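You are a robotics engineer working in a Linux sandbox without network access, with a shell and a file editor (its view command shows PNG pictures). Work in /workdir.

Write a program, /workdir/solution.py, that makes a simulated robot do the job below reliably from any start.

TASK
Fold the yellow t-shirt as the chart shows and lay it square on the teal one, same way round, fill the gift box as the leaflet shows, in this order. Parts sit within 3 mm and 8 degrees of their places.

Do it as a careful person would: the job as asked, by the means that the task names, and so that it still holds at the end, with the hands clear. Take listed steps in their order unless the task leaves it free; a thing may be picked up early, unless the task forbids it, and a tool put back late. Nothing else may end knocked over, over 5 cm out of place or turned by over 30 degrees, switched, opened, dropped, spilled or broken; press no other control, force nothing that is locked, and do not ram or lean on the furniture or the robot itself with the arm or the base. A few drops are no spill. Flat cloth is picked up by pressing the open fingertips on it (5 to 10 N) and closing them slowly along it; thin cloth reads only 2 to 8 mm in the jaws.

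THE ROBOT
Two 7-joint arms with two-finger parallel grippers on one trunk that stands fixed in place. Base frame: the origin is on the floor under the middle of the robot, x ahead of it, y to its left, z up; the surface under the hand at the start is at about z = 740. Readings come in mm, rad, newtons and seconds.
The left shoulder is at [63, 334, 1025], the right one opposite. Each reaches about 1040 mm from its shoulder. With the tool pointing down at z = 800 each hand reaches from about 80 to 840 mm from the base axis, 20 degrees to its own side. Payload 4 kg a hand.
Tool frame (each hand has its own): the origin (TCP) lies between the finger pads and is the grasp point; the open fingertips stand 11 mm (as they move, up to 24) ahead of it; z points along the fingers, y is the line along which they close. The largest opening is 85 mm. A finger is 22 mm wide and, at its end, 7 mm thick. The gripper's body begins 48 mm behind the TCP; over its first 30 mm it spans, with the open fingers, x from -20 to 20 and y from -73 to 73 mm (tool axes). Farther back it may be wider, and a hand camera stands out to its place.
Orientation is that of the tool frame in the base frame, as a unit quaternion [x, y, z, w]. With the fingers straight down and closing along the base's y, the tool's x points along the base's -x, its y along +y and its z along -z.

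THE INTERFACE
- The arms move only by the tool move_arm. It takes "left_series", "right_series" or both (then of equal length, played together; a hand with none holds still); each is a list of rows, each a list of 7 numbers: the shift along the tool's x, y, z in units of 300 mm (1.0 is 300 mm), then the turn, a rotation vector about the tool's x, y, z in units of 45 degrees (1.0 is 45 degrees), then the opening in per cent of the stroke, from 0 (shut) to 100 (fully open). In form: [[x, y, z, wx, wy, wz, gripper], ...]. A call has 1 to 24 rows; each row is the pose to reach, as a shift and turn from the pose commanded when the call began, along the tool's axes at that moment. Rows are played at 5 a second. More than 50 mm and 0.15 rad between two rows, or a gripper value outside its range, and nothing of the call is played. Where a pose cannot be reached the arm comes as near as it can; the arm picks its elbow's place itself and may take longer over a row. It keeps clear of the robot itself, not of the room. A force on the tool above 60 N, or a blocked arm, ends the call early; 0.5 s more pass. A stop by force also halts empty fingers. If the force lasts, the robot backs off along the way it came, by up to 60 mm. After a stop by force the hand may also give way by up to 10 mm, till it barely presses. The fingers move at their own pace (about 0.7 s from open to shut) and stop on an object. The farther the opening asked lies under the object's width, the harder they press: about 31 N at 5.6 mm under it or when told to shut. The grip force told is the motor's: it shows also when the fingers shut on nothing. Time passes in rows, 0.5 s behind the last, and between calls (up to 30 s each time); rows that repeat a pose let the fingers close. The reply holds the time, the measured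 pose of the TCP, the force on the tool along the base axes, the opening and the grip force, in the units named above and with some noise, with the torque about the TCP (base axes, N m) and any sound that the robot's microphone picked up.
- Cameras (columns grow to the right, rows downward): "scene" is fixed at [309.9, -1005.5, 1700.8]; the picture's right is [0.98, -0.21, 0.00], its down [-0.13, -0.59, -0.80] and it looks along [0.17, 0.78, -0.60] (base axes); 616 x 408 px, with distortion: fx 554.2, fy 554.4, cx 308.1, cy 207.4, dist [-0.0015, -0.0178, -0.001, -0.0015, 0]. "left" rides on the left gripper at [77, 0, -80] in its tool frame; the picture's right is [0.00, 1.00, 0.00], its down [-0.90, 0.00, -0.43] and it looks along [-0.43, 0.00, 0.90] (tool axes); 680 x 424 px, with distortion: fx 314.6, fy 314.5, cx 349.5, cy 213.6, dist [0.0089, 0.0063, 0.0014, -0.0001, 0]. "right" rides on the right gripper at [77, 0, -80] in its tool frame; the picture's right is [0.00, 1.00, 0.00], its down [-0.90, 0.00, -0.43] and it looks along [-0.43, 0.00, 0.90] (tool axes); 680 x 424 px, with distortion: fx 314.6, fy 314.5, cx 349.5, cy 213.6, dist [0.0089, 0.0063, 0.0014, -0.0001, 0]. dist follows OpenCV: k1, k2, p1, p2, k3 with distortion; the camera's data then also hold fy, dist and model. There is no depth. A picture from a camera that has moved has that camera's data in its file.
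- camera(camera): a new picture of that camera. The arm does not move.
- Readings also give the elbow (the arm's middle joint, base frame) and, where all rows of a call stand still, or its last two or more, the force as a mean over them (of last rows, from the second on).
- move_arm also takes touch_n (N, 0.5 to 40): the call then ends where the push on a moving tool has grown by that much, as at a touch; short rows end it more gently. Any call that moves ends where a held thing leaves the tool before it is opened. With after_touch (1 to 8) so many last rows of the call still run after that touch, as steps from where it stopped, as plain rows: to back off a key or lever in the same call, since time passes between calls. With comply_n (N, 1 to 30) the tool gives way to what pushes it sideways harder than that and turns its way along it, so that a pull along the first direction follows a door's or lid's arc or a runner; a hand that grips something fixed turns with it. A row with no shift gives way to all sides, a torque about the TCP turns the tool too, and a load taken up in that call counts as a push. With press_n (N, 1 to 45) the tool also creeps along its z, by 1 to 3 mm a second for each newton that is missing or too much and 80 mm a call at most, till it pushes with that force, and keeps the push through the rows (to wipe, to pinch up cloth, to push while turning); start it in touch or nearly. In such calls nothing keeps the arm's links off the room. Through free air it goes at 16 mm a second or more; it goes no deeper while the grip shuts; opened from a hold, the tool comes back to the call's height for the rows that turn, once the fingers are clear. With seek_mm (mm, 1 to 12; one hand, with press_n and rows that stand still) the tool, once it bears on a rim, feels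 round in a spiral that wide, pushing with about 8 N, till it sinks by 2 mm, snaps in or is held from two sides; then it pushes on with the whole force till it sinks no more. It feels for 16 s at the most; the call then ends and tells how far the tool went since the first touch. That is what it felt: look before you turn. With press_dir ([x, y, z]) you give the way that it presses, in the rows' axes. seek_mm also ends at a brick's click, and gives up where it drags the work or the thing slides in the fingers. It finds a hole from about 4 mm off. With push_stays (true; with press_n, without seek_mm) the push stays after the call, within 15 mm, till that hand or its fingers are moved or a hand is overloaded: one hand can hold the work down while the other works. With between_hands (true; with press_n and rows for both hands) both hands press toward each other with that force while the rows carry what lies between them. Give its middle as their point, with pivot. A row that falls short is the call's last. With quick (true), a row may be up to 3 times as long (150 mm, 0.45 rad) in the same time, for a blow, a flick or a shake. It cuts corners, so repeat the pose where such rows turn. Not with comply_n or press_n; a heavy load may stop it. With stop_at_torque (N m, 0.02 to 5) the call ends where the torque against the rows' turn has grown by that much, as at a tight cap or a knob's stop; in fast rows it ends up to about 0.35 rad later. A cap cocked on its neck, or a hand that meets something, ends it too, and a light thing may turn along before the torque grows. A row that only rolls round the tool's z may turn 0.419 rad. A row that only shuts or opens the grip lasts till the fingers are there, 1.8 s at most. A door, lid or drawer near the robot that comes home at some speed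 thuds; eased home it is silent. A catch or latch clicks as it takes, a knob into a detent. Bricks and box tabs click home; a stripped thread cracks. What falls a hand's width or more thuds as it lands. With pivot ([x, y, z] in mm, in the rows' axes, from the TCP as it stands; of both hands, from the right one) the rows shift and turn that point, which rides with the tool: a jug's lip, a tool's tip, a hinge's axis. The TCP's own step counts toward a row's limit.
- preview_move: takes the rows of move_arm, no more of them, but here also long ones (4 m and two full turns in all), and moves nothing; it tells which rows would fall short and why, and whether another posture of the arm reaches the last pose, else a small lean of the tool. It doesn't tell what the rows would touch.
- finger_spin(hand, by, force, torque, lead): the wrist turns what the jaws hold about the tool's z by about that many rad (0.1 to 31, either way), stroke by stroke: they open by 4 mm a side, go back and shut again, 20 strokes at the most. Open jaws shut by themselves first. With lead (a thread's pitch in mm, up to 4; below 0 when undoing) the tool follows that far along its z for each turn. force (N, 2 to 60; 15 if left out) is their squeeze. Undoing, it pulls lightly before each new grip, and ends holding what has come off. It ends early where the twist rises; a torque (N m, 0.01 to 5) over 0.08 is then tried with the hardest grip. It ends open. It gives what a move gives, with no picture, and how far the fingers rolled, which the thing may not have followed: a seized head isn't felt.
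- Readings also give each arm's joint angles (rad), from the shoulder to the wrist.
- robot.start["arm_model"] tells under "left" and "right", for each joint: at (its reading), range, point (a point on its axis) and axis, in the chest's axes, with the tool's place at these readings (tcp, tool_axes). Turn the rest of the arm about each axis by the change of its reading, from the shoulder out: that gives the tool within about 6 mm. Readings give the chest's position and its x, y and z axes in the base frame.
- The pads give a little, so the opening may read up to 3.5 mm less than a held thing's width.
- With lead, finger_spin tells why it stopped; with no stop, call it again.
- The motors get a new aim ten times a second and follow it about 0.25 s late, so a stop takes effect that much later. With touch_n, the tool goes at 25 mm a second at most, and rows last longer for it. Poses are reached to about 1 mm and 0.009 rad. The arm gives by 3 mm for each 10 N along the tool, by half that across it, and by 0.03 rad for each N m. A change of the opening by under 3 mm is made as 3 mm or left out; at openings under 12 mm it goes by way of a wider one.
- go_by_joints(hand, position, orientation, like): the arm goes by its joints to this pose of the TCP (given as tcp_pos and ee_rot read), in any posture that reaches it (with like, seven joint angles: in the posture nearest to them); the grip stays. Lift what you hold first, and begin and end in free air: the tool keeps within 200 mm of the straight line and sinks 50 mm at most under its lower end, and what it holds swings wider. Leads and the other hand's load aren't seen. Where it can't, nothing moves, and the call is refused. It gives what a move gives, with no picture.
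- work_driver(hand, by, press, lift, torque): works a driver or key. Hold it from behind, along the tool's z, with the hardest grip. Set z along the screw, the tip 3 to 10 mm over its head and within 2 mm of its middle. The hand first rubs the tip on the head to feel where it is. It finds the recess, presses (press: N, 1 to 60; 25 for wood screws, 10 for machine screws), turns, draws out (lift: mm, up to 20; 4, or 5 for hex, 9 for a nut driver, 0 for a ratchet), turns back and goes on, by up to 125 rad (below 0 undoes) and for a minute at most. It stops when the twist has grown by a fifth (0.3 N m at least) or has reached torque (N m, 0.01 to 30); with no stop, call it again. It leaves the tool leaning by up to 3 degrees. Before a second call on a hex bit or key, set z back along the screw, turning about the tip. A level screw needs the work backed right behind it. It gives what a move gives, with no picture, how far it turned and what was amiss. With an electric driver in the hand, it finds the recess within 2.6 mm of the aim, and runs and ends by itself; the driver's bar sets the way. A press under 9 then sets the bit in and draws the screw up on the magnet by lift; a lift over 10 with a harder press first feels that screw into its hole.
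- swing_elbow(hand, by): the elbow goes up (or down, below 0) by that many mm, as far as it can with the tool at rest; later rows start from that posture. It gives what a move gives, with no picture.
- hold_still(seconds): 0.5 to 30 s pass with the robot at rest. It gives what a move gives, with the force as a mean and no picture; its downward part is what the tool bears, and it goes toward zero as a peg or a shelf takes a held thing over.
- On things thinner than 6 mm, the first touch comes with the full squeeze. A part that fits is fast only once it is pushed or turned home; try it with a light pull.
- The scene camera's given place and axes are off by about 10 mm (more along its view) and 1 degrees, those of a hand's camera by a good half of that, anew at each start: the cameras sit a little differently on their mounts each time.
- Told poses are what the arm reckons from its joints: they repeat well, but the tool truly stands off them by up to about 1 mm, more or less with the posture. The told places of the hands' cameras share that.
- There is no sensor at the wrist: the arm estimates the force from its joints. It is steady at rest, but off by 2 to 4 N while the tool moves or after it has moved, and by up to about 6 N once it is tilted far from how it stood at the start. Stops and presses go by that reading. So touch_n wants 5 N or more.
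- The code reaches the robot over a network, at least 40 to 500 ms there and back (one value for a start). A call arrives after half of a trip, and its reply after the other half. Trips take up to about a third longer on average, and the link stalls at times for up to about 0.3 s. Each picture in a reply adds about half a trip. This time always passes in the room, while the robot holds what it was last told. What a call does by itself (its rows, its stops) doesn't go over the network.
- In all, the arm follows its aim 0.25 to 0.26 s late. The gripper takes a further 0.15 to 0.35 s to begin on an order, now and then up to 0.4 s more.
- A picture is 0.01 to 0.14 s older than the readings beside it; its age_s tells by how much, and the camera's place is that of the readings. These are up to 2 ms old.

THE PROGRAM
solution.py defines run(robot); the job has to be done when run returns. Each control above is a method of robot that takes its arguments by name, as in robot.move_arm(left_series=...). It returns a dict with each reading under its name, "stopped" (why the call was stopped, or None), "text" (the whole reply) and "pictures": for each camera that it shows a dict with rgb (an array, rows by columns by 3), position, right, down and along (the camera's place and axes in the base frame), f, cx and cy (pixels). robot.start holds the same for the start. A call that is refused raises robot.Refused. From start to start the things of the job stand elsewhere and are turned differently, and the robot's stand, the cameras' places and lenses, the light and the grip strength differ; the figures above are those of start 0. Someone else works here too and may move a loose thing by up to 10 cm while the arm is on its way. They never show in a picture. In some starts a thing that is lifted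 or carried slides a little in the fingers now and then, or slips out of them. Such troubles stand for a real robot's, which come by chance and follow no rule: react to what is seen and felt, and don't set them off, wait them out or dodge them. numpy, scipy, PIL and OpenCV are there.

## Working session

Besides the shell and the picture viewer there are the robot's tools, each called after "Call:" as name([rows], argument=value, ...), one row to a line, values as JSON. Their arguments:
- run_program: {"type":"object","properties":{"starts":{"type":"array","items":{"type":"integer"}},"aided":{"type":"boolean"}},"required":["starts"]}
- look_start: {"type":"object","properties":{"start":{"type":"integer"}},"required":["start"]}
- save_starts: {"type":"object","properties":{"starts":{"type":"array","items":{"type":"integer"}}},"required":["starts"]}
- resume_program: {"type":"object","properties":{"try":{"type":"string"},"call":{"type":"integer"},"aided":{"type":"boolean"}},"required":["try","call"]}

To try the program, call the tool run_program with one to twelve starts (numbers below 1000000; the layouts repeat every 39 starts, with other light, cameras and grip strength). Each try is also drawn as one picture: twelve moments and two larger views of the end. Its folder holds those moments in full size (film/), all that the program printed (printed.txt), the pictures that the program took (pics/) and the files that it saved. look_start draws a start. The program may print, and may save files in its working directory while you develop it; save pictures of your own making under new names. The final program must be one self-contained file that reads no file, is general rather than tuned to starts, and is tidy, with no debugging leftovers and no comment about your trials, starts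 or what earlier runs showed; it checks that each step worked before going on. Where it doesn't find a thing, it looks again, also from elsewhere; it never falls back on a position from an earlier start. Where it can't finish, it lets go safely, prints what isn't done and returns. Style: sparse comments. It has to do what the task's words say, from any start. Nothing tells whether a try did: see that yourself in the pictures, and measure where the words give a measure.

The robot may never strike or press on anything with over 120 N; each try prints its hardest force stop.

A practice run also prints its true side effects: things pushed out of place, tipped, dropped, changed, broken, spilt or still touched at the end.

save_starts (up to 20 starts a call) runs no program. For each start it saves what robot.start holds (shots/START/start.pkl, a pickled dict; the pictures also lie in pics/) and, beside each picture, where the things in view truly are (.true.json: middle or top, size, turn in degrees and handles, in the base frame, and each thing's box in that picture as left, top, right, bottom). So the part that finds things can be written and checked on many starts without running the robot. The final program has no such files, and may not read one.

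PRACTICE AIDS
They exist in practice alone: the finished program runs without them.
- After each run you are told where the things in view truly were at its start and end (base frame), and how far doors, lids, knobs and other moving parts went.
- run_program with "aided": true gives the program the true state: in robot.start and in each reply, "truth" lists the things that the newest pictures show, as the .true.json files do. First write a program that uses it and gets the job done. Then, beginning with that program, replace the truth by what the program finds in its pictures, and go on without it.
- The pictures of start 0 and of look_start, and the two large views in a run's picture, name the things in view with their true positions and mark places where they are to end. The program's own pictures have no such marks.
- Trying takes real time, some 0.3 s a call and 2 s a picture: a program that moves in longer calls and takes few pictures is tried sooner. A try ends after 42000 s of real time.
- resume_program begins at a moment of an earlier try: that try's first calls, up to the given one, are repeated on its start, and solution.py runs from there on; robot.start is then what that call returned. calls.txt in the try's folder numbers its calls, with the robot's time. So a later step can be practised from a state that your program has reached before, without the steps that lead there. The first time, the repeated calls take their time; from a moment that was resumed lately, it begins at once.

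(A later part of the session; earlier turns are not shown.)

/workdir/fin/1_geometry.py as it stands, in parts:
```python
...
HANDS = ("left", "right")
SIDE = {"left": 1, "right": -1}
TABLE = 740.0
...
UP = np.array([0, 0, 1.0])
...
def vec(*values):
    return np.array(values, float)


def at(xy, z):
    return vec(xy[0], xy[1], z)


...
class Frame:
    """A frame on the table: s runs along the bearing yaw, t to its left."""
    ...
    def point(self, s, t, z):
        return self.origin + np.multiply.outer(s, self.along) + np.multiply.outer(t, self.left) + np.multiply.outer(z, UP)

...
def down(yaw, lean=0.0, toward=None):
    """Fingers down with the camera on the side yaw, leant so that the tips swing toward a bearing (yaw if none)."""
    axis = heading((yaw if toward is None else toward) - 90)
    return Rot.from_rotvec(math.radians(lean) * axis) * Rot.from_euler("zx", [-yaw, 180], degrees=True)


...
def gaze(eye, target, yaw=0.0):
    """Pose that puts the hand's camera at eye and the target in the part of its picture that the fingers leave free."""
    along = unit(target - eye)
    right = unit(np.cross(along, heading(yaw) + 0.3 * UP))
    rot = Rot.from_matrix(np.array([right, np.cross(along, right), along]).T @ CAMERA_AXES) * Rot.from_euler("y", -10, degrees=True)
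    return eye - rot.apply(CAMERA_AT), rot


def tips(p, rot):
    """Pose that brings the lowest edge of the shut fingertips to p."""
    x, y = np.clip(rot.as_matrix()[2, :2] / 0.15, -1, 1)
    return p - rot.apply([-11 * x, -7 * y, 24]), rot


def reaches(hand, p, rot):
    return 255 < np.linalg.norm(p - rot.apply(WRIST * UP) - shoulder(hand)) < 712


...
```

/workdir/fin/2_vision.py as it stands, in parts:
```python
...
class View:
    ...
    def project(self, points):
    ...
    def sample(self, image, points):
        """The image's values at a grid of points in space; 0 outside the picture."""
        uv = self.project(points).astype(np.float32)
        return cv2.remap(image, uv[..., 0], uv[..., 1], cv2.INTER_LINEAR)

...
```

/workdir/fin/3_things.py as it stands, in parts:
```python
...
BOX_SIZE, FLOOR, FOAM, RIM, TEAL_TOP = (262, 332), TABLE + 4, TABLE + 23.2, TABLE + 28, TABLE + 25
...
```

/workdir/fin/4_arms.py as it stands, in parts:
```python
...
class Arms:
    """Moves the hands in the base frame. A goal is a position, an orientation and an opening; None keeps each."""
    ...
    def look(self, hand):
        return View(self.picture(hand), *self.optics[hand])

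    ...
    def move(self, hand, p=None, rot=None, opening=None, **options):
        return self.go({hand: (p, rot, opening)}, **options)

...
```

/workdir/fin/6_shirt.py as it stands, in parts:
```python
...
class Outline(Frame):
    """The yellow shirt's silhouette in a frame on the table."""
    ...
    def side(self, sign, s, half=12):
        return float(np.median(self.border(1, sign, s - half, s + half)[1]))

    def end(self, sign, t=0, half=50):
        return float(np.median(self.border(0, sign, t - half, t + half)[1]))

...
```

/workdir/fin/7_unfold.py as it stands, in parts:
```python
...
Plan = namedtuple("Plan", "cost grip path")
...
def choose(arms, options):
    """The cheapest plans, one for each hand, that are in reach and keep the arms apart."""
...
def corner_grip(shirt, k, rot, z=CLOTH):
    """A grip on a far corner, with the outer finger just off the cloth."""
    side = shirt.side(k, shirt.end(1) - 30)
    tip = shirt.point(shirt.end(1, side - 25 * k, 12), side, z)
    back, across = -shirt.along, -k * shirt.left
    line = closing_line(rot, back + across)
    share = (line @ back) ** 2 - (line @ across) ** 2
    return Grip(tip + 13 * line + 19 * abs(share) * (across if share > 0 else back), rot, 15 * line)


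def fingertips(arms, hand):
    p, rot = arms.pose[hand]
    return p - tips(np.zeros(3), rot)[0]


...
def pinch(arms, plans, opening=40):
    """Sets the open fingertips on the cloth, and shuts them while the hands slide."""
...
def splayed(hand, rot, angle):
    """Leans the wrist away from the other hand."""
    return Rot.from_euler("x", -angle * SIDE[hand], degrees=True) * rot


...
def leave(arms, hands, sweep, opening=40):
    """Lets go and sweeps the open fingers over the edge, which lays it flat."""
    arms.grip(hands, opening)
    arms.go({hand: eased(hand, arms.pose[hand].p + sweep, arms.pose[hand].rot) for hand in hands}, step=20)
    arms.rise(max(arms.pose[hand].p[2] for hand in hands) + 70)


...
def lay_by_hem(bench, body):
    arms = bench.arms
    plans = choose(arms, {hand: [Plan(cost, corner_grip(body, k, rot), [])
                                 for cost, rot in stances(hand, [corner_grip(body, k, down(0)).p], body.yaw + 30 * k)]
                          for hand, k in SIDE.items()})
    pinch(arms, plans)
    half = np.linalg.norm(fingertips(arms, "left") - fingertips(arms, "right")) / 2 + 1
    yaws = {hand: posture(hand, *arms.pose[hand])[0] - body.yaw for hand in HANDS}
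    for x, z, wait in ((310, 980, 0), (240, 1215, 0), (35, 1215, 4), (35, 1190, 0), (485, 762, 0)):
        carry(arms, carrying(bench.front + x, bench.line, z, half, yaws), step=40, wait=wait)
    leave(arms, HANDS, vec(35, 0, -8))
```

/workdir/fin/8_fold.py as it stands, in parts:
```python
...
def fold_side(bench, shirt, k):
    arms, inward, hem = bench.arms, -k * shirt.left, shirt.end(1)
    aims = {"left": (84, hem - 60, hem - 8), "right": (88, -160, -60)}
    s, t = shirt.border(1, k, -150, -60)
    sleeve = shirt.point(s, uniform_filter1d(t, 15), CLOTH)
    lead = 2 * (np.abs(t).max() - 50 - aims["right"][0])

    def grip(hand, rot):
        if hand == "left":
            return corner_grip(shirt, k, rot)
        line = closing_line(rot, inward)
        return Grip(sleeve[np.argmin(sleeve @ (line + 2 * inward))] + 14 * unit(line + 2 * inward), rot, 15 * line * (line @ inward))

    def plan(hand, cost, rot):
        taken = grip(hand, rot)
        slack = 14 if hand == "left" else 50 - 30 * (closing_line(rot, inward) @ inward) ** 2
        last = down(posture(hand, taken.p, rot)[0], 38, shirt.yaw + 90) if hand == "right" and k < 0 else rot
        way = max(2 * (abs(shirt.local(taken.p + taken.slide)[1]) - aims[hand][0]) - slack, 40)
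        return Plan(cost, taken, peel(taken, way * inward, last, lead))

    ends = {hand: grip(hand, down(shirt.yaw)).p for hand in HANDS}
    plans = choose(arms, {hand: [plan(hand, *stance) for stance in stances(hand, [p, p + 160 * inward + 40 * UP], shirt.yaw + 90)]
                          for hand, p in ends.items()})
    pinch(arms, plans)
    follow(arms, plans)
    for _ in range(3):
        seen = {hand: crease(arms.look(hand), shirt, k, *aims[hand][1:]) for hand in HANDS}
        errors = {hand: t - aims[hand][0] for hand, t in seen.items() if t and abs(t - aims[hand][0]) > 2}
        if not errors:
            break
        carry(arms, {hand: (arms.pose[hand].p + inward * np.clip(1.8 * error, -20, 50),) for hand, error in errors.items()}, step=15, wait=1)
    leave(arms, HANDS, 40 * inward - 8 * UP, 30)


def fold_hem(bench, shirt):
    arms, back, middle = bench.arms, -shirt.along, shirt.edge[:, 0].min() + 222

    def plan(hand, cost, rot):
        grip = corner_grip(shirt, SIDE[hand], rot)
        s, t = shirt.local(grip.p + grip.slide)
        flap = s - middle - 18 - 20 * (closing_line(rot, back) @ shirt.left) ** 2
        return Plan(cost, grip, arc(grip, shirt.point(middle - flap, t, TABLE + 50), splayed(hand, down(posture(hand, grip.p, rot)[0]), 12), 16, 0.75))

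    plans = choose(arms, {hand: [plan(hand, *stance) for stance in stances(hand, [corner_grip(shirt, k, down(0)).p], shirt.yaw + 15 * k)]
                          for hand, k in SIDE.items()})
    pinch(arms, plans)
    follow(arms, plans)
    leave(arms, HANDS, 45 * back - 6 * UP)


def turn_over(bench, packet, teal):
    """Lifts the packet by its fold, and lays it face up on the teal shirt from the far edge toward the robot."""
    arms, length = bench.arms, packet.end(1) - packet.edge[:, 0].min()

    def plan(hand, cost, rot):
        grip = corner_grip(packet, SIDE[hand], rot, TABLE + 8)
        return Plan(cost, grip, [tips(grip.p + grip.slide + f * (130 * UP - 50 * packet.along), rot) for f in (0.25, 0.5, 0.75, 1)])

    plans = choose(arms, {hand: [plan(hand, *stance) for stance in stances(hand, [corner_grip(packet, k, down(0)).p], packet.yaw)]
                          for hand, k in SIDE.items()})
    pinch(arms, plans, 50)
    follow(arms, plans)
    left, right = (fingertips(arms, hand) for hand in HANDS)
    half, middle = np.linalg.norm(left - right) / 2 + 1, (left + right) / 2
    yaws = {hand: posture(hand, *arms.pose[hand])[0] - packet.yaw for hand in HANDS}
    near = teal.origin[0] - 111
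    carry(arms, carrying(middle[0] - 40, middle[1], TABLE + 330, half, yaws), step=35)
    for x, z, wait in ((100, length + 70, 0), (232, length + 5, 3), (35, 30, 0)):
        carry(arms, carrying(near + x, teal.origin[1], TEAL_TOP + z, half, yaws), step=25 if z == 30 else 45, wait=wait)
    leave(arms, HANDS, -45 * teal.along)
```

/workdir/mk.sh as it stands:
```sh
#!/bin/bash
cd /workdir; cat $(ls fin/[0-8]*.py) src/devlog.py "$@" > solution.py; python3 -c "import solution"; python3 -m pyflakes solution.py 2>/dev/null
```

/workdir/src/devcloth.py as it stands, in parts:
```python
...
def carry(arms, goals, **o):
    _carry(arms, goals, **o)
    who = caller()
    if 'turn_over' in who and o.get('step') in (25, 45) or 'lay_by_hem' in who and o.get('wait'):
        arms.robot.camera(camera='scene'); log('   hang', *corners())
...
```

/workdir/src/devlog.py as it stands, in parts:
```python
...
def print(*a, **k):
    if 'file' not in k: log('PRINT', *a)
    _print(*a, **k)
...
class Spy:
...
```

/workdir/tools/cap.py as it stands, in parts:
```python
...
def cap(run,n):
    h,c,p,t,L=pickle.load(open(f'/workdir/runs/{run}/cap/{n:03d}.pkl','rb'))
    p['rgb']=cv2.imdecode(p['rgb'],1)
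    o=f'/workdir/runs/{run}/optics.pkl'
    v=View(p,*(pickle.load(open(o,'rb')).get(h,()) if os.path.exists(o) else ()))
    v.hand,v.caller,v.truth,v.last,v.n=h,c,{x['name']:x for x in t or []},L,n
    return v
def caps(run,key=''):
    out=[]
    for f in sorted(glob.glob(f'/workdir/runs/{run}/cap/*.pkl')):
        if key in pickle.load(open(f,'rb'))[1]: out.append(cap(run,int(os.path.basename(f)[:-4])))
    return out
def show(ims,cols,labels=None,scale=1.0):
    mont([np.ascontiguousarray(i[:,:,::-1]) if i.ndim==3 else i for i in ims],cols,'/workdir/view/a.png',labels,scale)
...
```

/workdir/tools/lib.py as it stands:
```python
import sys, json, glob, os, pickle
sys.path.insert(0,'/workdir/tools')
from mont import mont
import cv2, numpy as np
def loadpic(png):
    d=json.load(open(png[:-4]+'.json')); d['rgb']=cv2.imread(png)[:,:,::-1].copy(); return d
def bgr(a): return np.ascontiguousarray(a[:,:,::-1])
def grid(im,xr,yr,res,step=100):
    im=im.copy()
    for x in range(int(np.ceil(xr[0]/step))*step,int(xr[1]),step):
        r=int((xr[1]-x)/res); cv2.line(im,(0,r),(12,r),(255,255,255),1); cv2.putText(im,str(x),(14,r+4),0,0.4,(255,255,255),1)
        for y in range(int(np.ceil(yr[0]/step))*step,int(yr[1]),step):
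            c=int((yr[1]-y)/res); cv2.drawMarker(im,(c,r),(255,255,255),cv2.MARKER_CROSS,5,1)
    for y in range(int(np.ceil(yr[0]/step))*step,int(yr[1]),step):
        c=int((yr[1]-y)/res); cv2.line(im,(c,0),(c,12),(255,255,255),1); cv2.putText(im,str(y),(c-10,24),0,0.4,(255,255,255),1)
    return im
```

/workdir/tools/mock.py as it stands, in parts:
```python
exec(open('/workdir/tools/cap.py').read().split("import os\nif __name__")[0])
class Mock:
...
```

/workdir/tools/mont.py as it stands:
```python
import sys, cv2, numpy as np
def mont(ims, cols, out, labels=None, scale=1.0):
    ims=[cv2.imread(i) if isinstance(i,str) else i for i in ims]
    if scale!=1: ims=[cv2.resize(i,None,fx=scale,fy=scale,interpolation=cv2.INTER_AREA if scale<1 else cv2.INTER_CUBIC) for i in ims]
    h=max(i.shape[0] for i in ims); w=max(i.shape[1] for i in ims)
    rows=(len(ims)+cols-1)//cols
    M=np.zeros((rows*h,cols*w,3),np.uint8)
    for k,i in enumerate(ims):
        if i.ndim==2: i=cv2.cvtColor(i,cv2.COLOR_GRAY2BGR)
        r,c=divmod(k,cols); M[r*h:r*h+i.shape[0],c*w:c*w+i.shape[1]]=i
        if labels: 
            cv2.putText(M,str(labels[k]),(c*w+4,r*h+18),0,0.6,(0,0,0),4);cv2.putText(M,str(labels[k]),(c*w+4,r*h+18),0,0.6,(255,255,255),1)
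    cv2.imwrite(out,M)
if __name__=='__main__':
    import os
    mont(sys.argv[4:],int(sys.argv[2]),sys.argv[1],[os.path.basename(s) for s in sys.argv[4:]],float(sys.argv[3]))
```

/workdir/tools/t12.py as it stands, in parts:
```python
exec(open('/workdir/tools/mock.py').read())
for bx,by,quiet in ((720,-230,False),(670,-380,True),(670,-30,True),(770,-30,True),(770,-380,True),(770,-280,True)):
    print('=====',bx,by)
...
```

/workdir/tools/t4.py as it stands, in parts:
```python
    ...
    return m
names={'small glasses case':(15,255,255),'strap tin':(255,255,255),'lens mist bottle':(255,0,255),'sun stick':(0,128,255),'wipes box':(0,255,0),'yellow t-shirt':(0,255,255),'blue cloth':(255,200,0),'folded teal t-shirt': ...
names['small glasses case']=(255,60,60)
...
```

```bash
cd /workdir; for s in 3 5 12 15; do echo == $s; grep -E 'lowest_tip \[|^FLAT|sides|hang \[|^END|crease|!!|PRINT' runs/027_start$s/log.txt | cut -c1-260 | awk '/crease/{printf "%s ", $2; next} {print}'; done; rm -f view/a.png; python3 - <<'E'
exec(open('tools/cap.py').read().split("import os\nif __name__")[0])
ims=[];lab=[]
for s in (3,5,12,15):
    run='027_start%d'%s
    vs=caps(run,'final_looks')
    for v in vs: ims.append(v.rgb[20:400,120:560]); lab.append('%d %d'%(s,v.n))
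show(ims,4,lab,1.0)
E
```

```text
== 3
25 t52 r42 move lower:697<put:743 | l [464.9, -174.9, 803.7] F[-1, -2, 2] w41.6 g6 e1242 !! stopped in row 8 (left hand): the force on the tool changed by as much as was asked; the commanded pose now lies on the row's line, as far along as the tool got
    lowest_tip [605.1, 286.8, 1137.1] [[577, 351, 1126], [630, 309, 1132]]
   hang [[281, 386, 1211], [279, 104, 1224], [295, 54, 878], [279, 476, 905], [257, 252, 814]] 1235.0 0.16
FLAT [537.6, 245.0, 0.0] -0.83 0 141593
   sides [[139, -161], [196, -199], [164, -164], [161, -161], [161, -161]] ends -222.0 220.0 [[740, 391, 749], [749, 97, 753], [451, 72, 741], [462, 438, 741], [327, 247, 742]] 775.0 0.94
92.0 85.0 87.0 86.0 83.0 86.0    sides [[82, -158], [83, -198], [88, -160], [91, -157], [89, -156]] ends -221.0 218.0 [[744, 269, 749], [748, 101, 753], [452, 72, 741], [459, 289, 771], [326, 247, 742]] 778.0 0.72
82.0 79.0 82.0 81.0 83.0 82.0    sides [[83, -87], [82, -83], [87, -80], [88, -81], [86, -82]] ends -220.0 219.0 [[745, 265, 749], [752, 221, 754], [450, 219, 757], [460, 289, 771], [327, 247, 742]] 783.0 0.5
   sides [[86, -86], [92, -87], [92, -86]] ends -217.0 -5.0 [[328, 270, 745], [321, 226, 745], [451, 221, 755], [461, 292, 761], [331, 249, 742]] 780.0 0.25
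   hang [[703, -101, 857], [684, -224, 856], [708, -206, 964], [696, -117, 945], [712, -192, 843]] 1068.0 0.09
   hang [[831, -110, 790], [840, -223, 790], [849, -205, 900], [830, -123, 876], [868, -191, 782]] 1002.0 0.09
   hang [[794, -98, 777], [797, -229, 769], [714, -208, 781], [740, -123, 778], [833, -194, 764]] 816.0 0.28
END [716.4, -175.2, 0.0] [[118, 84, 16], [-96, 87, 24], [-103, -82, 28], [101, -98, -3]] 802.0 [[76, 78, 12], [80, -53, 4], [-1, -33, 18], [23, 51, 14], [116, -20, 0]]
== 5
24 t49 r40 move lower:697<put:743 | r [419.2, -599.9, 800.5] F[0, 2, 1] w41.6 g6 e1352 !! stopped in row 8 (right hand): the force on the tool changed by as much as was asked; the commanded pose now lies on the row's line, as far along as the tool got
    lowest_tip [565.1, 272.3, 1122.3] [[619, 320, 1113], [569, 283, 1117]]
   hang [[334, 329, 1220], [332, 55, 1222], [348, 11, 882], [316, 414, 896], [318, 179, 817]] 1233.0 0.14
FLAT [589.0, 192.7, 0.0] -1.2 0 141826
   sides [[145, -150], [204, -194], [164, -163], [160, -160], [158, -159]] ends -220.0 220.0 [[807, 347, 748], [799, 46, 751], [490, 20, 741], [506, 395, 741], [382, 196, 742]] 773.0 0.94
90.0 83.0 85.0 84.0 85.0 84.0    sides [[82, -147], [83, -193], [85, -162], [90, -159], [89, -157]] ends -217.0 220.0 [[804, 223, 756], [799, 47, 751], [490, 20, 741], [488, 247, 751], [383, 197, 742]] 778.0 0.72
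81.0 79.0 82.0 80.0 82.5 81.0    sides [[81, -84], [81, -82], [84, -80], [87, -84], [86, -84]] ends -216.0 219.0 [[802, 220, 756], [804, 170, 751], [472, 157, 764], [488, 246, 751], [382, 195, 742]] 786.0 0.49
   sides [[90, -81], [93, -84], [91, -83]] ends -213.0 1.0 [[383, 224, 744], [382, 183, 743], [468, 160, 758], [494, 247, 748], [388, 197, 742]] 779.0 0.24
   hang [[751, -191, 856], [755, -268, 858], [760, -263, 928], [762, -163, 924], [799, -234, 854]] 1071.0 0.09
   hang [[878, -193, 790], [883, -266, 792], [891, -262, 863], [895, -165, 854], [923, -233, 791]] 1006.0 0.09
   hang [[855, -189, 769], [838, -271, 776], [800, -268, 775], [794, -167, 782], [876, -240, 766]] 817.0 0.25
END [765.6, -226.9, 0.0] [[111, 82, 16], [-90, 88, 21], [-99, -79, 23], [107, -84, 4]] 800.0 [[90, 36, 4], [73, -44, 8], [34, -41, 10], [29, 58, 17], [112, -13, 1]]
== 12
    lowest_tip [598.8, 312.3, 1133.2] [[591, 360, 1126], [611, 324, 1126]]
   hang [[226, 238, 1220], [225, -50, 1214], [211, -97, 872], [234, 258, 870], [209, 88, 811]] 1234.0 0.17
FLAT [487.0, 95.6, 0.0] -1.12 0 143044
   sides [[149, -162], [197, -213], [162, -160], [159, -159], [160, -159]] ends -221.0 220.0 [[698, 250, 745], [697, -63, 749], [374, -92, 741], [392, 254, 741], [277, 101, 742]] 768.0 0.96
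86.0 90.0    sides [[87, -157], [87, -212], [91, -158], [90, -157], [91, -156]] ends -218.0 218.0 [[697, 132, 758], [694, -62, 749], [374, -92, 741], [389, 143, 760], [278, 104, 742]] 784.0 0.73
85.0 82.0 85.0 82.0 85.0 83.0    sides [[88, -81], [87, -81], [89, -82], [88, -88], [88, -90]] ends -218.0 219.0 [[698, 130, 758], [704, 58, 758], [370, 74, 749], [388, 150, 758], [278, 105, 742]] 781.0 0.51
   sides [[89, -85], [87, -81], [88, -80]] ends -211.0 5.0 [[289, 118, 744], [278, 69, 745], [377, 74, 749], [394, 154, 753], [286, 105, 742]] 794.0 0.25
   hang [[650, -294, 873], [629, -434, 861], [647, -403, 911], [657, -278, 944], [684, -331, 854]] 1072.0 0.11
   hang [[792, -295, 810], [761, -432, 794], [785, -403, 843], [796, -279, 881], [820, -328, 793]] 1006.0 0.11
   hang [[735, -291, 770], [728, -429, 767], [717, -396, 767], [690, -280, 774], [784, -337, 765]] 816.0 0.28
END [666.9, -326.5, 0.0] [[113, 75, 10], [-94, 84, 21], [-105, -83, 15], [93, -127, 5]] 802.0 [[68, 35, 5], [61, -102, 1], [51, -69, 2], [23, 46, 9], [117, -10, 0]]
== 15
    lowest_tip [570.5, 267.6, 1131.4] [[635, 332, 1125], [576, 275, 1127]]
   hang [[231, 461, 1221], [244, 195, 1212], [175, 163, 898], [203, 532, 900], [213, 300, 830]] 1234.0 0.14
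FLAT [496.8, 315.6, 0.0] 3.18 0 140233
   sides [[146, -146], [227, -186], [163, -158], [160, -160], [159, -153]] ends -218.0 220.0 [[699, 475, 749], [716, 183, 751], [355, 144, 741], [378, 534, 743], [290, 302, 742]] 765.0 0.94
83.0 76.0 84.0 76.0 85.0 76.0    sides [[74, -142], [75, -185], [77, -156], [84, -157], [87, -148]] ends -216.0 218.0 [[711, 354, 750], [717, 186, 753], [356, 144, 741], [391, 369, 753], [290, 302, 742]] 774.0 0.69
81.0 79.0 82.0 82.0 82.0 83.0    sides [[74, -79], [75, -83], [76, -85], [81, -89], [83, -85]] ends -216.0 221.0 [[714, 351, 750], [707, 289, 757], [352, 282, 754], [392, 371, 753], [291, 302, 742]] 788.0 0.49
   sides [[87, -85], [81, -93], [77, -89]] ends -238.0 -12.0 [[269, 329, 742], [260, 254, 749], [351, 282, 752], [392, 371, 752], [293, 305, 742]] 787.0 0.24
   hang [[644, 112, 866], [641, -33, 865], [662, -4, 945], [653, 122, 956], [682, 20, 875]] 1082.0 0.09
   hang [[792, 102, 799], [785, -35, 799], [801, -6, 880], [793, 117, 888], [824, 19, 812]] 1018.0 0.09
   hang [[743, 105, 770], [744, -35, 766], [690, -9, 779], [674, 117, 792], [755, 15, 767]] 816.0 0.24
END [666.6, 26.1, 0.0] [[82, -82, 15], [94, 76, 16], [-107, 87, 25], [-111, -80, 13]] 806.0 [[76, 78, 4], [77, -61, 1], [23, -35, 14], [8, 90, 28], [88, -12, 2]]
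```

View /workdir/view/a.png

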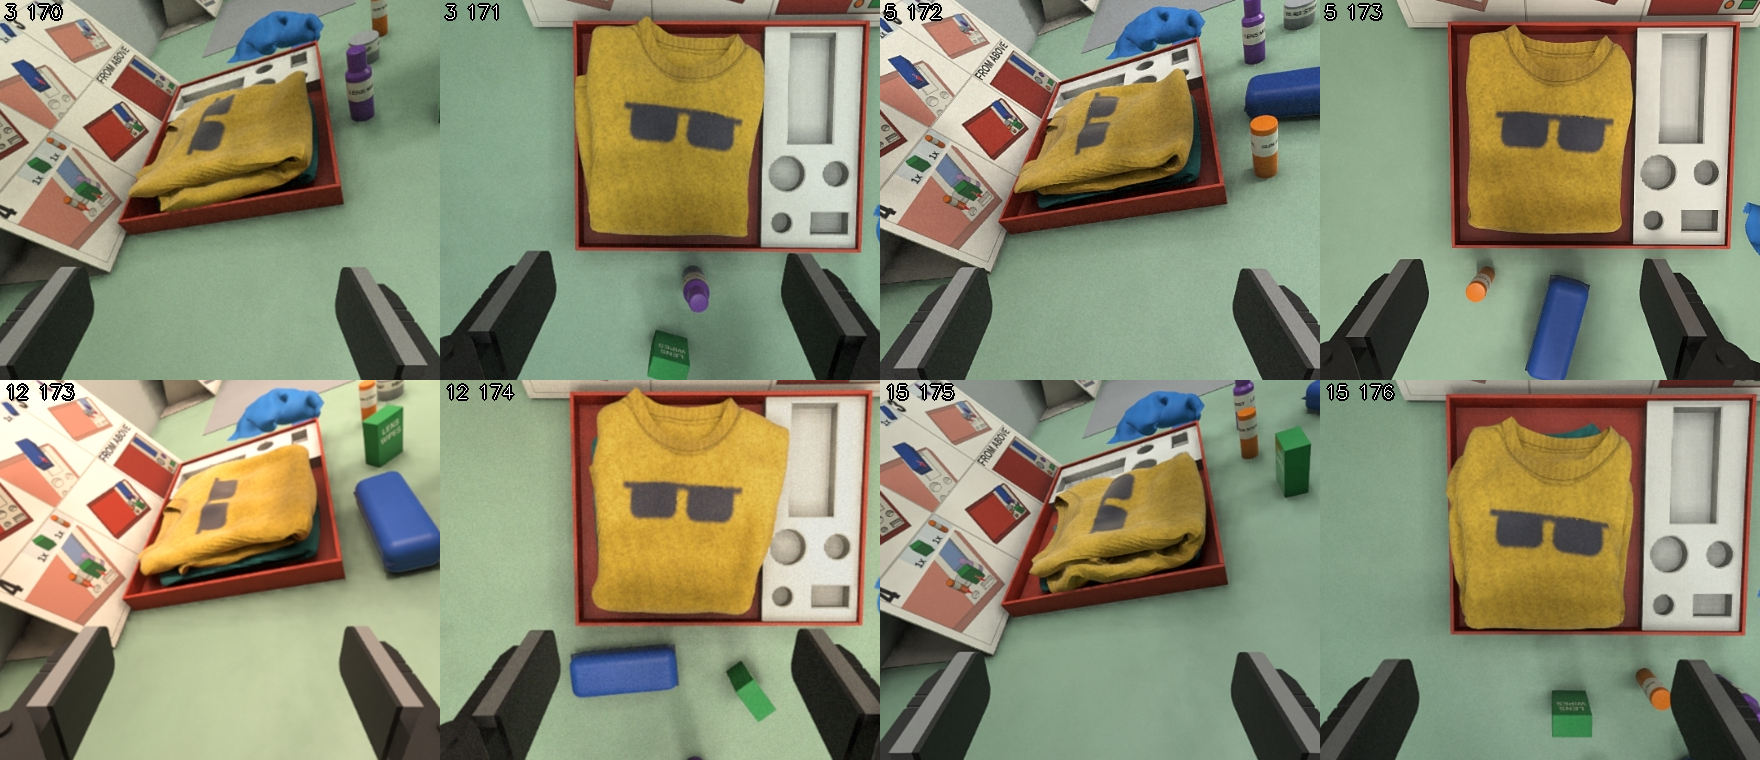

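```bash
cd /workdir && for s in 3 15; do echo == $s; grep -E -B1 'fold_hem|turn_over' runs/027_start$s/log.txt | grep -v -E 'preview|came|^--' | cut -c1-200 | head -14; done; rm -f view/a.png; python3 - <<'E'
exec(open('tools/cap.py').read().split("import os\nif __name__")[0])
ims=[];lab=[]
for s,c in ((3,(537,245)),(5,(589,193)),(12,(487,95)),(15,(497,316))):
    run='027_start%d'%s
    vs=caps(run,'overlook')
    f=Frame(c,0)
    S,T=np.mgrid[240:-260:-1.25,140:-140:-1.25]
    ims.append(vs[-2].sample(vs[-2].rgb,f.point(S,T,752))); lab.append('%d %d'%(s,vs[-2].n))
    S,T=np.mgrid[40:-260:-0.75,120:-120:-0.75]
    ims.append(vs[-1].sample(vs[-1].rgb,f.point(S,T,755))); lab.append('%d %d'%(s,vs[-1].n))
row=np.hstack([np.hstack(ims[:4])]); row2=np.hstack(ims[4:])
sc=[]
for s in (3,5,12,15):
    v=[v for v in caps('027_start%d'%s,'turn_over') if v.hand=='scene'][0]
    c=v.project(np.array(v.truth['yellow t-shirt']['centre'])).astype(int)
    sc.append(cv2.resize(v.rgb[max(c[1]-70,0):max(c[1]-70,0)+140,c[0]-60:c[0]+60],(272,317),interpolation=cv2.INTER_CUBIC))
sc=np.hstack(sc)
W=row.shape[1]; sc=cv2.resize(sc,(W,317))
cv2.imwrite('view/a.png',np.vstack([row,row2,sc])[:,:,::-1])
E
```

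```text
== 3
    choose ('left', 15, 104, 12) ('right', 62, 29, 40)
142 t260 r1386 move pinch:1035<fold_hem:1226 | l [746.8, 303.0, 815.5] F[-2, -2, 2] w33.7 g0 e1200 | r [734.2, 167.8, 813.1] F[-2, 1, 0] w34.1 g0 e1216
143 t262 r1396 move pinch:1036<fold_hem:1226 | l [746.8, 302.8, 769.8] F[-1, -4, -1] w33.7 g0 e1178 | r [735.2, 167.3, 769.1] F[0, 0, 2] w34.1 g0 e1190
144 t268 r1450 move pinch:1038<fold_hem:1226 | l [731.7, 299.7, 770.5] F[0, -2, 4] w4.4 g13 e1193 | r [727.4, 180.4, 769.7] F[-2, 1, 5] w4.0 g11 e1188
145 t270 r1481 move pinch:1042<fold_hem:1226 | l [731.8, 299.2, 775.6] F[0, -2, 2] w4.0 g24 e1196 | r [727.7, 181.2, 775.5] F[0, 2, 2] w3.5 g24 e1192
146 t275 r1555 move follow:1156<fold_hem:1227 | l [369.4, 303.6, 817.8] F[-1, -3, 3] w4.0 g24 e1395 | r [380.4, 194.4, 815.3] F[-2, -1, 2] w3.5 g24 e1307
147 t277 r1571 move leave:1065<fold_hem:1228 | l [368.0, 303.6, 817.8] F[0, -3, 2] w34.1 g0 e1395 | r [380.4, 194.4, 815.4] F[-2, 0, 2] w34.3 g0 e1307
148 t278 r1572 move leave:1066<fold_hem:1228 | l [323.4, 303.7, 812.1] F[-1, -2, 1] w34.1 g0 e1404 | r [336.7, 194.1, 809.5] F[-2, -1, 2] w34.3 g0 e1318
    choose ('left', 19, 89, 24) ('right', 4, 89, 0)
153 t287 r1580 move pinch:1035<turn_over:1241 | l [520.8, 318.2, 821.0] F[0, -2, 2] w42.5 g0 e1308 | r [517.3, 178.7, 817.3] F[-1, 1, 1] w42.5 g0 e1200
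154 t288 r1593 move pinch:1036<turn_over:1241 | l [520.6, 317.7, 776.6] F[-2, -2, 2] w42.5 g0 e1283 | r [518.6, 178.4, 773.0] F[0, 1, 2] w42.5 g0 e1182
155 t296 r1719 move pinch:1038<turn_over:1241 | l [506.0, 318.0, 776.5] F[0, -1, 4] w7.3 g13 e1290 | r [503.9, 178.7, 773.8] F[-1, 1, 5] w7.3 g20 e1193
156 t296 r1745 move pinch:1042<turn_over:1241 | l [505.5, 318.1, 782.5] F[-2, -1, 2] w6.8 g13 e1294 | r [502.9, 178.7, 777.8] F[0, 2, 3] w7.3 g19 e1195
157 t298 r1782 move follow:1156<turn_over:1242 | l [455.3, 319.0, 907.2] F[-2, -3, 1] w6.8 g12 e1380 | r [452.5, 179.0, 901.9] F[-1, 1, 2] w6.8 g19 e1273
== 15
    choose ('left', 15, 108, 12) ('right', 64, 33, 44)
146 t253 r1408 move pinch:1035<fold_hem:1226 | l [705.4, 383.2, 814.4] F[1, 0, 0] w33.6 g0 e1251 | r [698.3, 248.7, 811.4] F[0, 0, 1] w34.4 g0 e1199
147 t254 r1416 move pinch:1036<fold_hem:1226 | l [705.7, 383.1, 768.9] F[1, 0, 3] w33.6 g0 e1229 | r [698.8, 248.7, 768.3] F[1, 1, 2] w34.4 g0 e1171
148 t257 r1434 move pinch:1038<fold_hem:1226 | l [691.8, 378.9, 769.3] F[2, 2, 4] w3.1 g10 e1242 | r [690.4, 260.9, 768.9] F[0, 0, 3] w3.1 g32 e1168
149 t258 r1458 move pinch:1042<fold_hem:1226 | l [691.2, 378.7, 774.0] F[1, 1, 1] w3.1 g10 e1244 | r [690.8, 262.5, 774.5] F[0, 0, 0] w2.7 g44 e1171
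150 t260 r1478 move squeeze:1028<pinch:1043 | l [691.2, 378.7, 774.0] F[1, 1, 1] w2.3 g43 e1245
151 t264 r1541 move follow:1156<fold_hem:1227 | l [329.6, 358.2, 815.9] F[1, 1, 0] w2.3 g44 e1410 | r [351.5, 252.5, 815.8] F[0, 0, 1] w2.7 g44 e1286
152 t265 r1555 move leave:1065<fold_hem:1228 | l [329.7, 358.1, 816.1] F[1, 1, 1] w34.4 g0 e1410 | r [351.4, 252.6, 815.8] F[0, 0, 1] w33.6 g0 e1286
153 t266 r1564 move leave:1066<fold_hem:1228 | l [284.6, 356.0, 810.4] F[3, 0, 1] w34.4 g0 e1415 | r [306.6, 250.4, 810.0] F[0, 1, 1] w33.6 g0 e1298
    choose ('left', 18, 93, 24) ('right', 4, 93, 0)
158 t275 r1585 move pinch:1035<turn_over:1241 | l [470.9, 373.0, 818.7] F[1, -1, 1] w43.3 g0 e1350 | r [466.0, 239.0, 816.7] F[0, 0, 1] w43.3 g0 e1181
159 t276 r1600 move pinch:1036<turn_over:1241 | l [470.7, 372.8, 774.7] F[3, 0, 3] w43.3 g0 e1324 | r [466.2, 238.9, 772.3] F[0, 2, 4] w43.3 g0 e1164
160 t278 r1644 move pinch:1038<turn_over:1241 | l [456.2, 371.7, 775.7] F[4, 0, 4] w6.7 g22 e1330 | r [451.7, 238.7, 774.2] F[2, 2, 4] w6.7 g27 e1178
161 t279 r1663 move pinch:1042<turn_over:1241 | l [455.3, 372.0, 780.5] F[2, 0, 1] w6.7 g23 e1333 | r [451.3, 237.7, 778.1] F[0, 1, 0] w6.7 g26 e1180
```

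View /workdir/view/a.png

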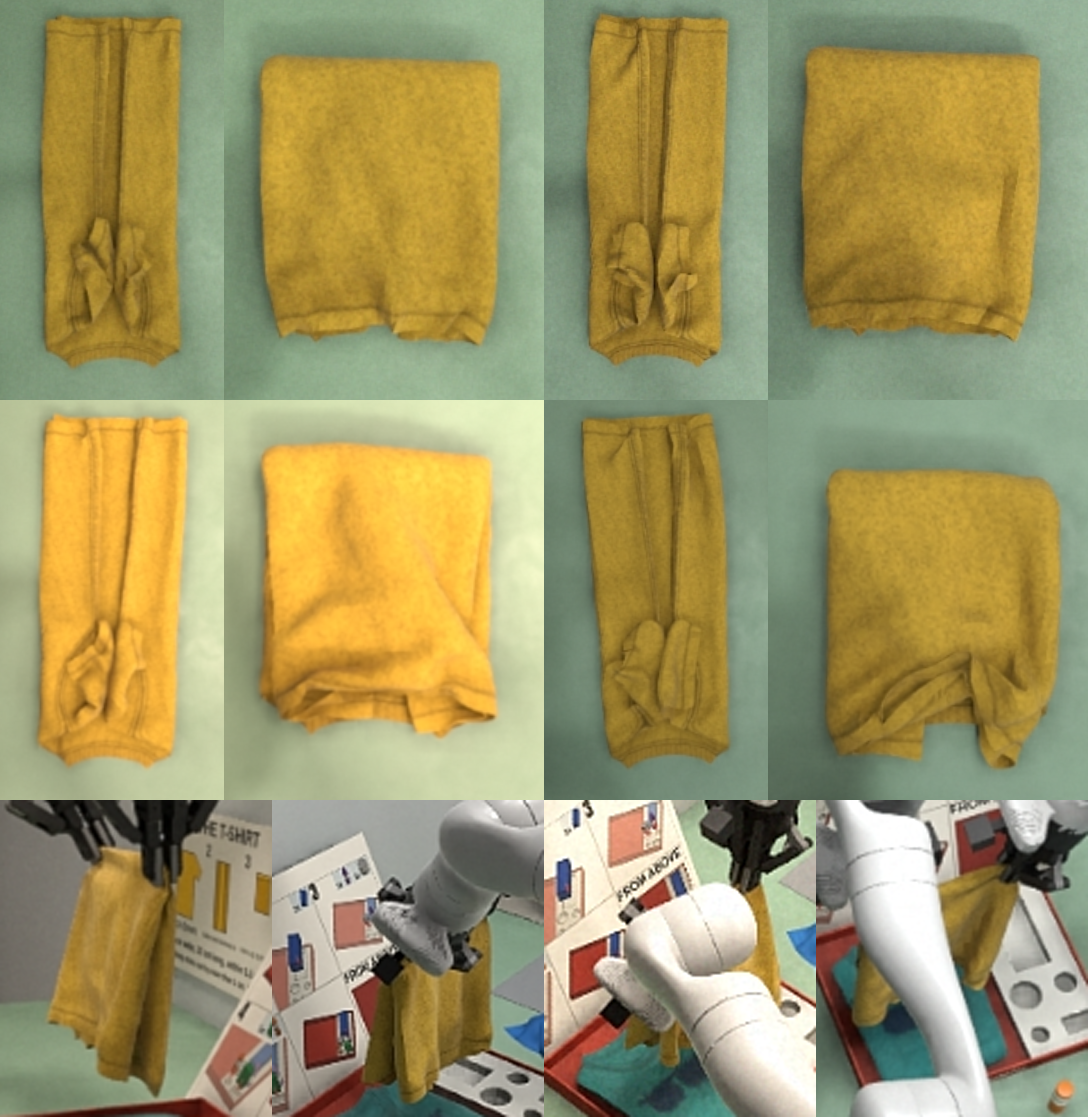

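```bash
cd /workdir && rm -f view/a.png; ls data view | head -60; ls data/*chart* view/*chart* 2>/dev/null; grep -l -i chart src/*.py | head
```

```text
data:
017
fix0.pkl
fix11.pkl
fix16.pkl
fix22.pkl
fix26.pkl
fix3.pkl
fix31.pkl
fix35.pkl
fix5.pkl
fix9.pkl

view:
b.png
fing.pkl
fix.pkl
lefts0.png
lefts1.png
lefts2.png
lefts3.png
scenes0.png
scenes1.png
scenes2.png
scenes3.png
```

```bash
cd /workdir && ls runs | head -8; ls runs/001*/pics runs/002*/pics | head -60; cat src/d1.py 2>/dev/null | head -40; ls src
```

```text
004_start0
005_start0
006_start0
007_start0
008_start0
008_start10
008_start4
009_start0
base.py
calib.py
cloth.py
d23.py
d24.py
d25.py
d26.py
dev.py
devcloth.py
devlog.py
exp1.py
exp10.py
exp11.py
exp12.py
exp13.py
exp2.py
exp3.py
exp4.py
exp5.py
exp6.py
exp7.py
exp8.py
exp9.py
keys.py
kin.py
partsonly.py
vision0.pyls: cannot access 'runs/001*/pics': No such file or directory
ls: cannot access 'runs/002*/pics': No such file or directory
```

```bash
cd /workdir && cat > src/d27.py <<'E'

def run(robot):
    arms = Arms(Spy(robot))
    for y in (130, 330):
        arms.move('left', *gaze(vec(640, y, 960), vec(900, y, 850)))
        arms.look('left')
E
./mk.sh src/d27.py
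```

```text
(no output)
```

Call:
run_program(starts=[3], aided=true)

```text
start 3: the program ran to its end; ended at 9 s after 5 calls; force stops 0; side effects: none; picture: runs/028_start3/film.png
truly, at the start (base frame, mm): yellow t-shirt middle [701.0, 305.0, 761.0], its own corners (two of the hem, then the upper outer ends) [[668.0, 290.0, 750.0], [691.0, 305.0, 741.0], [738.0, 264.0, 741.0], [609.0, 338.0, 741.0]], the middle of its top edge [720.0, 362.0, 743.0], 22% lying open; small glasses case middle [446.0, -35.0, 759.0], turned -37.0 degrees; strap tin middle [527.0, -340.0, 757.0], turned 36.0 degrees; lens mist bottle middle [551.0, -203.0, 783.0], turned -74.0 degrees; sun stick middle [494.0, -407.0, 771.0], turned -70.0 degrees; wipes box middle [689.0, 61.0, 770.0], turned -51.0 degrees; blue cloth middle [666.0, -492.0, 762.0], its own corners [[679.0, -545.0, 740.0], [778.0, -497.0, 740.0], [721.0, -546.0, 771.0], [630.0, -425.0, 740.0]], 20% lying open; gift box middle [720.0, -230.0, 754.0], turned -90.0 degrees
truly, at the end (base frame, mm): yellow t-shirt middle [701.0, 305.0, 761.0], its own corners (two of the hem, then the upper outer ends) [[668.0, 290.0, 750.0], [691.0, 305.0, 741.0], [738.0, 264.0, 741.0], [609.0, 338.0, 741.0]], the middle of its top edge [720.0, 362.0, 743.0], 22% lying open; small glasses case middle [446.0, -35.0, 759.0], turned -37.0 degrees; strap tin middle [527.0, -340.0, 757.0], turned 36.0 degrees; lens mist bottle middle [551.0, -203.0, 783.0], turned -74.0 degrees; sun stick middle [494.0, -407.0, 771.0], turned -70.0 degrees; wipes box middle [689.0, 61.0, 770.0], turned -51.0 degrees; blue cloth middle [666.0, -492.0, 762.0], its own corners [[679.0, -545.0, 740.0], [778.0, -497.0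, 740.0], [721.0, -546.0, 771.0], [630.0, -425.0, 740.0]], 20% lying open; gift box middle [720.0, -230.0, 754.0], turned -90.0 degrees
```

```bash
cd /workdir && rm -f view/a.png; python3 - <<'E'
exec(open('tools/cap.py').read().split("import os\nif __name__")[0])
v=caps('028_start3')[1]
cv2.imwrite('view/a.png',cv2.resize(v.rgb[20:330,:,::-1],None,fx=2,fy=2,interpolation=cv2.INTER_CUBIC))
E
```

```text
(no output)
```

View /workdir/view/a.png

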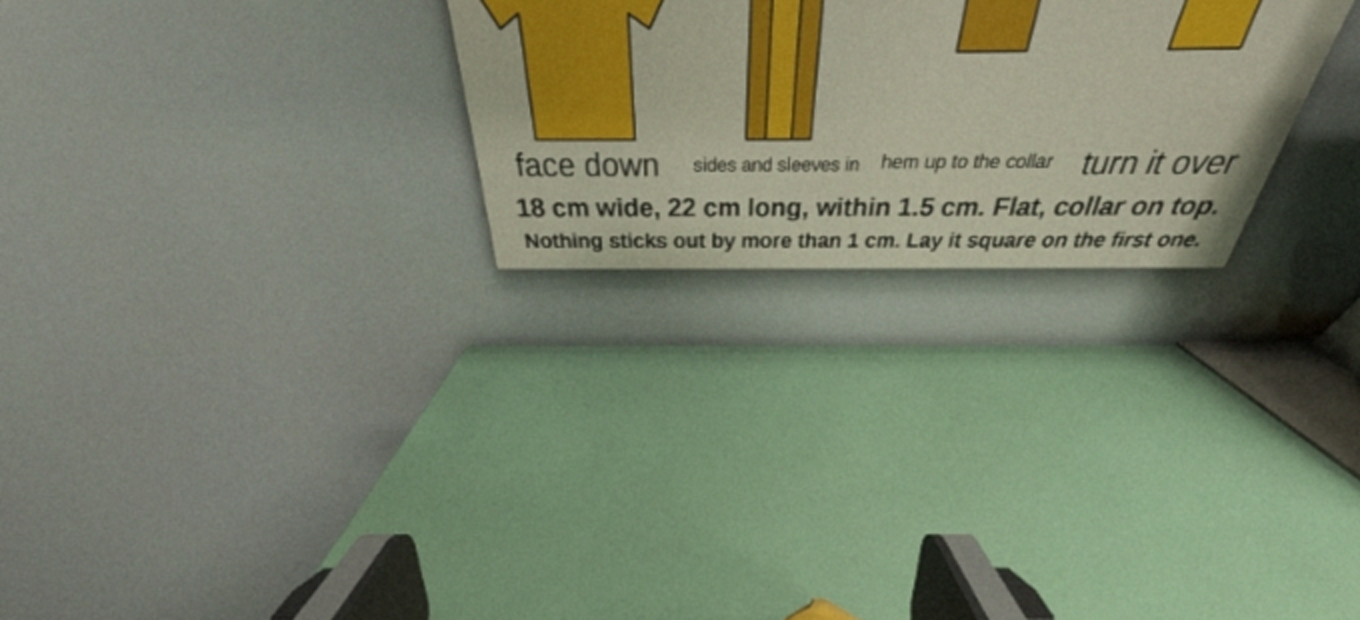

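```bash
cd /workdir && cat > tools/final.py <<'E'
exec(open('/workdir/tools/cap.py').read().split("import os\nif __name__")[0])
def final(run,key='final_looks'):
    vs=caps(run,key); top=[v for v in vs if v.hand=='right'][-1]; side=[v for v in vs if v.hand=='left'][-1:]
    c=np.array(top.truth['folded teal t-shirt']['centre'] if 'folded teal t-shirt' in top.truth else np.array(top.truth['gift box']['centre'])+(-3,55,0))
    o=Outline(top,c,0,780)
    print(run,'L',[round(o.side(1,s,6)) for s in (-85,-40,0,40,70)],'R',[round(o.side(-1,s,6)) for s in (-85,-40,0,40,70)],'near',[round(o.end(-1,t,8)) for t in (60,0,-60)],'far',[round(o.end(1,t,8)) for t in (70,0,-70)],'box',o.edge.min(0),o.edge.max(0))
    S,T=np.mgrid[150:-150:-1.0,130:-130:-1.0]
    im=top.sample(top.rgb,o.point(S,T,780)).copy(); cv2.rectangle(im,(130-94,150-114),(130+94,150+114),(0,0,255),1)
    return np.vstack([im]+[cv2.resize(v.rgb[60:290,210:510],(260,200),interpolation=cv2.INTER_AREA) for v in side])
ims=[];lab=[]
for run in sorted(glob.glob('/workdir/runs/%s_*'%sys.argv[1])):
    try: ims.append(final(os.path.basename(run))); lab.append(run.split('_')[-1])
    except Exception as e: print(run,repr(e))
show(ims,min(4,len(ims)),lab,1.3)
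E
python3 tools/final.py 027
```

```text
027_start12 L [85, 78, 80, 84, 79] R [-93, -106, -115, -123, -126] near [-107, -109, -110] far [111, 112, 113] box [-111. -126.] [131.  86.]
027_start15 L [96, 103, 107, 107, 89] R [-78, -81, -86, -82, -83] near [-117, -118, -117] far [93, 85, 86] box [-118.  -86.] [103. 109.]
027_start3 L [90, 96, 102, 106, 94] R [-85, -85, -91, -100, -100] near [-104, -106, -106] far [121, 111, 110] box [-107. -100.] [131. 107.]
027_start5 L [84, 82, 81, 83, 83] R [-88, -88, -93, -101, -96] near [-101, -107, -105] far [113, 105, 107] box [-107. -101.] [122.  84.]
```

```bash
cd /workdir && python3 - <<'E'
s=open('fin/7_unfold.py').read()
s=s.replace("((310, 980, 0), (240, 1215, 0), (35, 1215, 4), (35, 1190, 0), (485, 762, 0))","((290, 980, 0), (35, 1185, 4), (485, 762, 0))")
s=s.replace("tip + 13 * line + 19 * abs(share)","tip + 13 * line + 14 * abs(share)")
open('fin/7_unfold.py','w').write(s)
s=open('fin/8_fold.py').read()
s=s.replace('aims = {"left": (84, hem - 60, hem - 8), "right": (88, -160, -60)}','aims = {"left": (74, hem - 60, hem - 8), "right": (88, -160, -60)}')
s=s.replace('slack = 14 if hand == "left" else 50 - 30 *','slack = 20 if hand == "left" else 68 - 30 *')
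s=s.replace('if t and abs(t - aims[hand][0]) > 2}','if t and t > aims[hand][0] + 2}')
s=s.replace('inward * np.clip(1.8 * error, -20, 50)','inward * min(1.8 * error, 50)')
s=s.replace("shirt.edge[:, 0].min() + 222","shirt.edge[:, 0].min() + 220")
s=s.replace("grip = corner_grip(shirt, SIDE[hand], rot)\n        s, t","grip = corner_grip(shirt, SIDE[hand], rot, TABLE + 0.5)\n        s, t")
s=s.replace("shirt.point(middle - flap, t, TABLE + 50)","shirt.point(middle - flap, t + 2 * SIDE[hand], TABLE + 50)")
a=s.index('def turn_over')
s=s[:a]+'''def turn_over(bench, packet, teal):
    """Lifts the packet by its fold, and lays it face up on the teal shirt from the far edge toward the robot."""
    arms, length = bench.arms, packet.end(1) - packet.edge[:, 0].min()
    for splay in range(14, 33, 3):
        grips = {hand: corner_grip(packet, k, splayed(hand, down(packet.yaw + 90), splay), TABLE + 8) for hand, k in SIDE.items()}
        if all(reaches(hand, *tips(grip.p + 45 * UP, grip.rot)) for hand, grip in grips.items()):
            break
    pinch(arms, choose(arms, {hand: [Plan(0, grip, [])] for hand, grip in grips.items()}), 46)
    middle, held = np.mean([fingertips(arms, hand) for hand in HANDS], 0), dict(arms.pose)

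    def bring(p, yaw, **options):
        for pitch in range(0, 80, 2):
            turn = Rot.from_euler("zy", [yaw - packet.yaw, -pitch], degrees=True)
            goals = {hand: (p + turn.apply(held[hand].p - middle), turn * held[hand].rot) for hand in HANDS}
            if all(reaches(hand, *goal) for hand, goal in goals.items()):
                break
        carry(arms, goals, **options)

    bring(middle + 130 * UP - 50 * packet.along, packet.yaw, step=35)
    bring(at(middle, TABLE + 330) - 90 * packet.along, packet.yaw, step=35)
    bring(teal.point(-10, 0, TEAL_TOP + length + 70), teal.yaw)
    bring(teal.point(110, 0, TEAL_TOP + length + 5), teal.yaw, wait=3)
    for f in (0.5, 1):
        bring(teal.point(110 - 194 * f, 0, TEAL_TOP + length + 5 - (length - 25) * f), teal.yaw, step=25)
    leave(arms, HANDS, -45 * teal.along)
'''
open('fin/8_fold.py','w').write(s)
s=open('src/devcloth.py').read()
s=s.replace("""if 'turn_over' in who and o.get('step') in (25, 45) or 'lay_by_hem' in who and o.get('wait'):""","""if 'turn_over' in who and o.get('wait'):""")
open('src/devcloth.py','w').write(s)
E
sed -i 's/(770,-30,True),(770,-380,True)/(770,-80,True),(720,-30,True)/' tools/t12.py; python3 tools/t12.py
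```

```text
===== 720 -230
pinch<turn_over 12 [('l', [530.0, 324.0, 819.0], 89, 14), ('r', [529.0, 174.0, 819.0], 89, 14)] gap 56
pinch<turn_over 3 [('l', [530.0, 324.0, 774.0], 89, 14), ('r', [529.0, 174.0, 774.0], 89, 14)] gap 56
pinch<turn_over 4 [('l', [515.0, 324.0, 774.0], 89, 14), ('r', [514.0, 175.0, 774.0], 89, 14)] gap 56
pinch<turn_over 1 [('l', [515.0, 324.0, 780.0], 89, 14), ('r', [514.0, 175.0, 780.0], 89, 14)] gap 56
carry<bring<turn_over 4 [('l', [465.0, 325.0, 910.0], 89, 14), ('r', [464.0, 176.0, 910.0], 89, 14)] gap 56
carry<bring<turn_over 6 [('l', [425.0, 326.0, 1096.0], 89, 14), ('r', [424.0, 176.0, 1096.0], 89, 14)] gap 56
carry<bring<turn_over 12 [('l', [696.0, -100.0, 1079.0], 87, 28), ('r', [697.0, -250.0, 1080.0], 93, 27)] gap 56
carry<bring<turn_over 6 [('l', [810.0, -100.0, 1011.0], 85, 40), ('r', [812.0, -250.0, 1012.0], 95, 40)] gap 56
carry<bring<turn_over 6 [('l', [723.0, -100.0, 918.0], 88, 20), ('r', [725.0, -250.0, 918.0], 92, 20)] gap 56
carry<bring<turn_over 6 [('l', [632.0, -100.0, 821.0], 90, 14), ('r', [634.0, -250.0, 821.0], 90, 14)] gap 56
grip<leave<turn_over 1 [('l', [632.0, -100.0, 821.0], 90, 14), ('r', [634.0, -250.0, 821.0], 90, 14)] gap 56
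leave<turn_over 3 [('l', [587.0, -100.0, 821.0], 90, 14), ('r', [589.0, -250.0, 821.0], 90, 14)] gap 56
rise<leave<turn_over 2 [('l', [587.0, -100.0, 891.0], 90, 14), ('r', [589.0, -250.0, 891.0], 90, 14)] gap 56
===== 670 -380
  GAP leave<fold_hem 2
  GAP rise<leave<fold_hem 2
  GAP travel<overlook<see 29
===== 670 -30
===== 770 -80
===== 720 -30
FAULT the shirt cannot be reached where it lies ['<module>', 'fold_side', 'choose']
===== 770 -280
```

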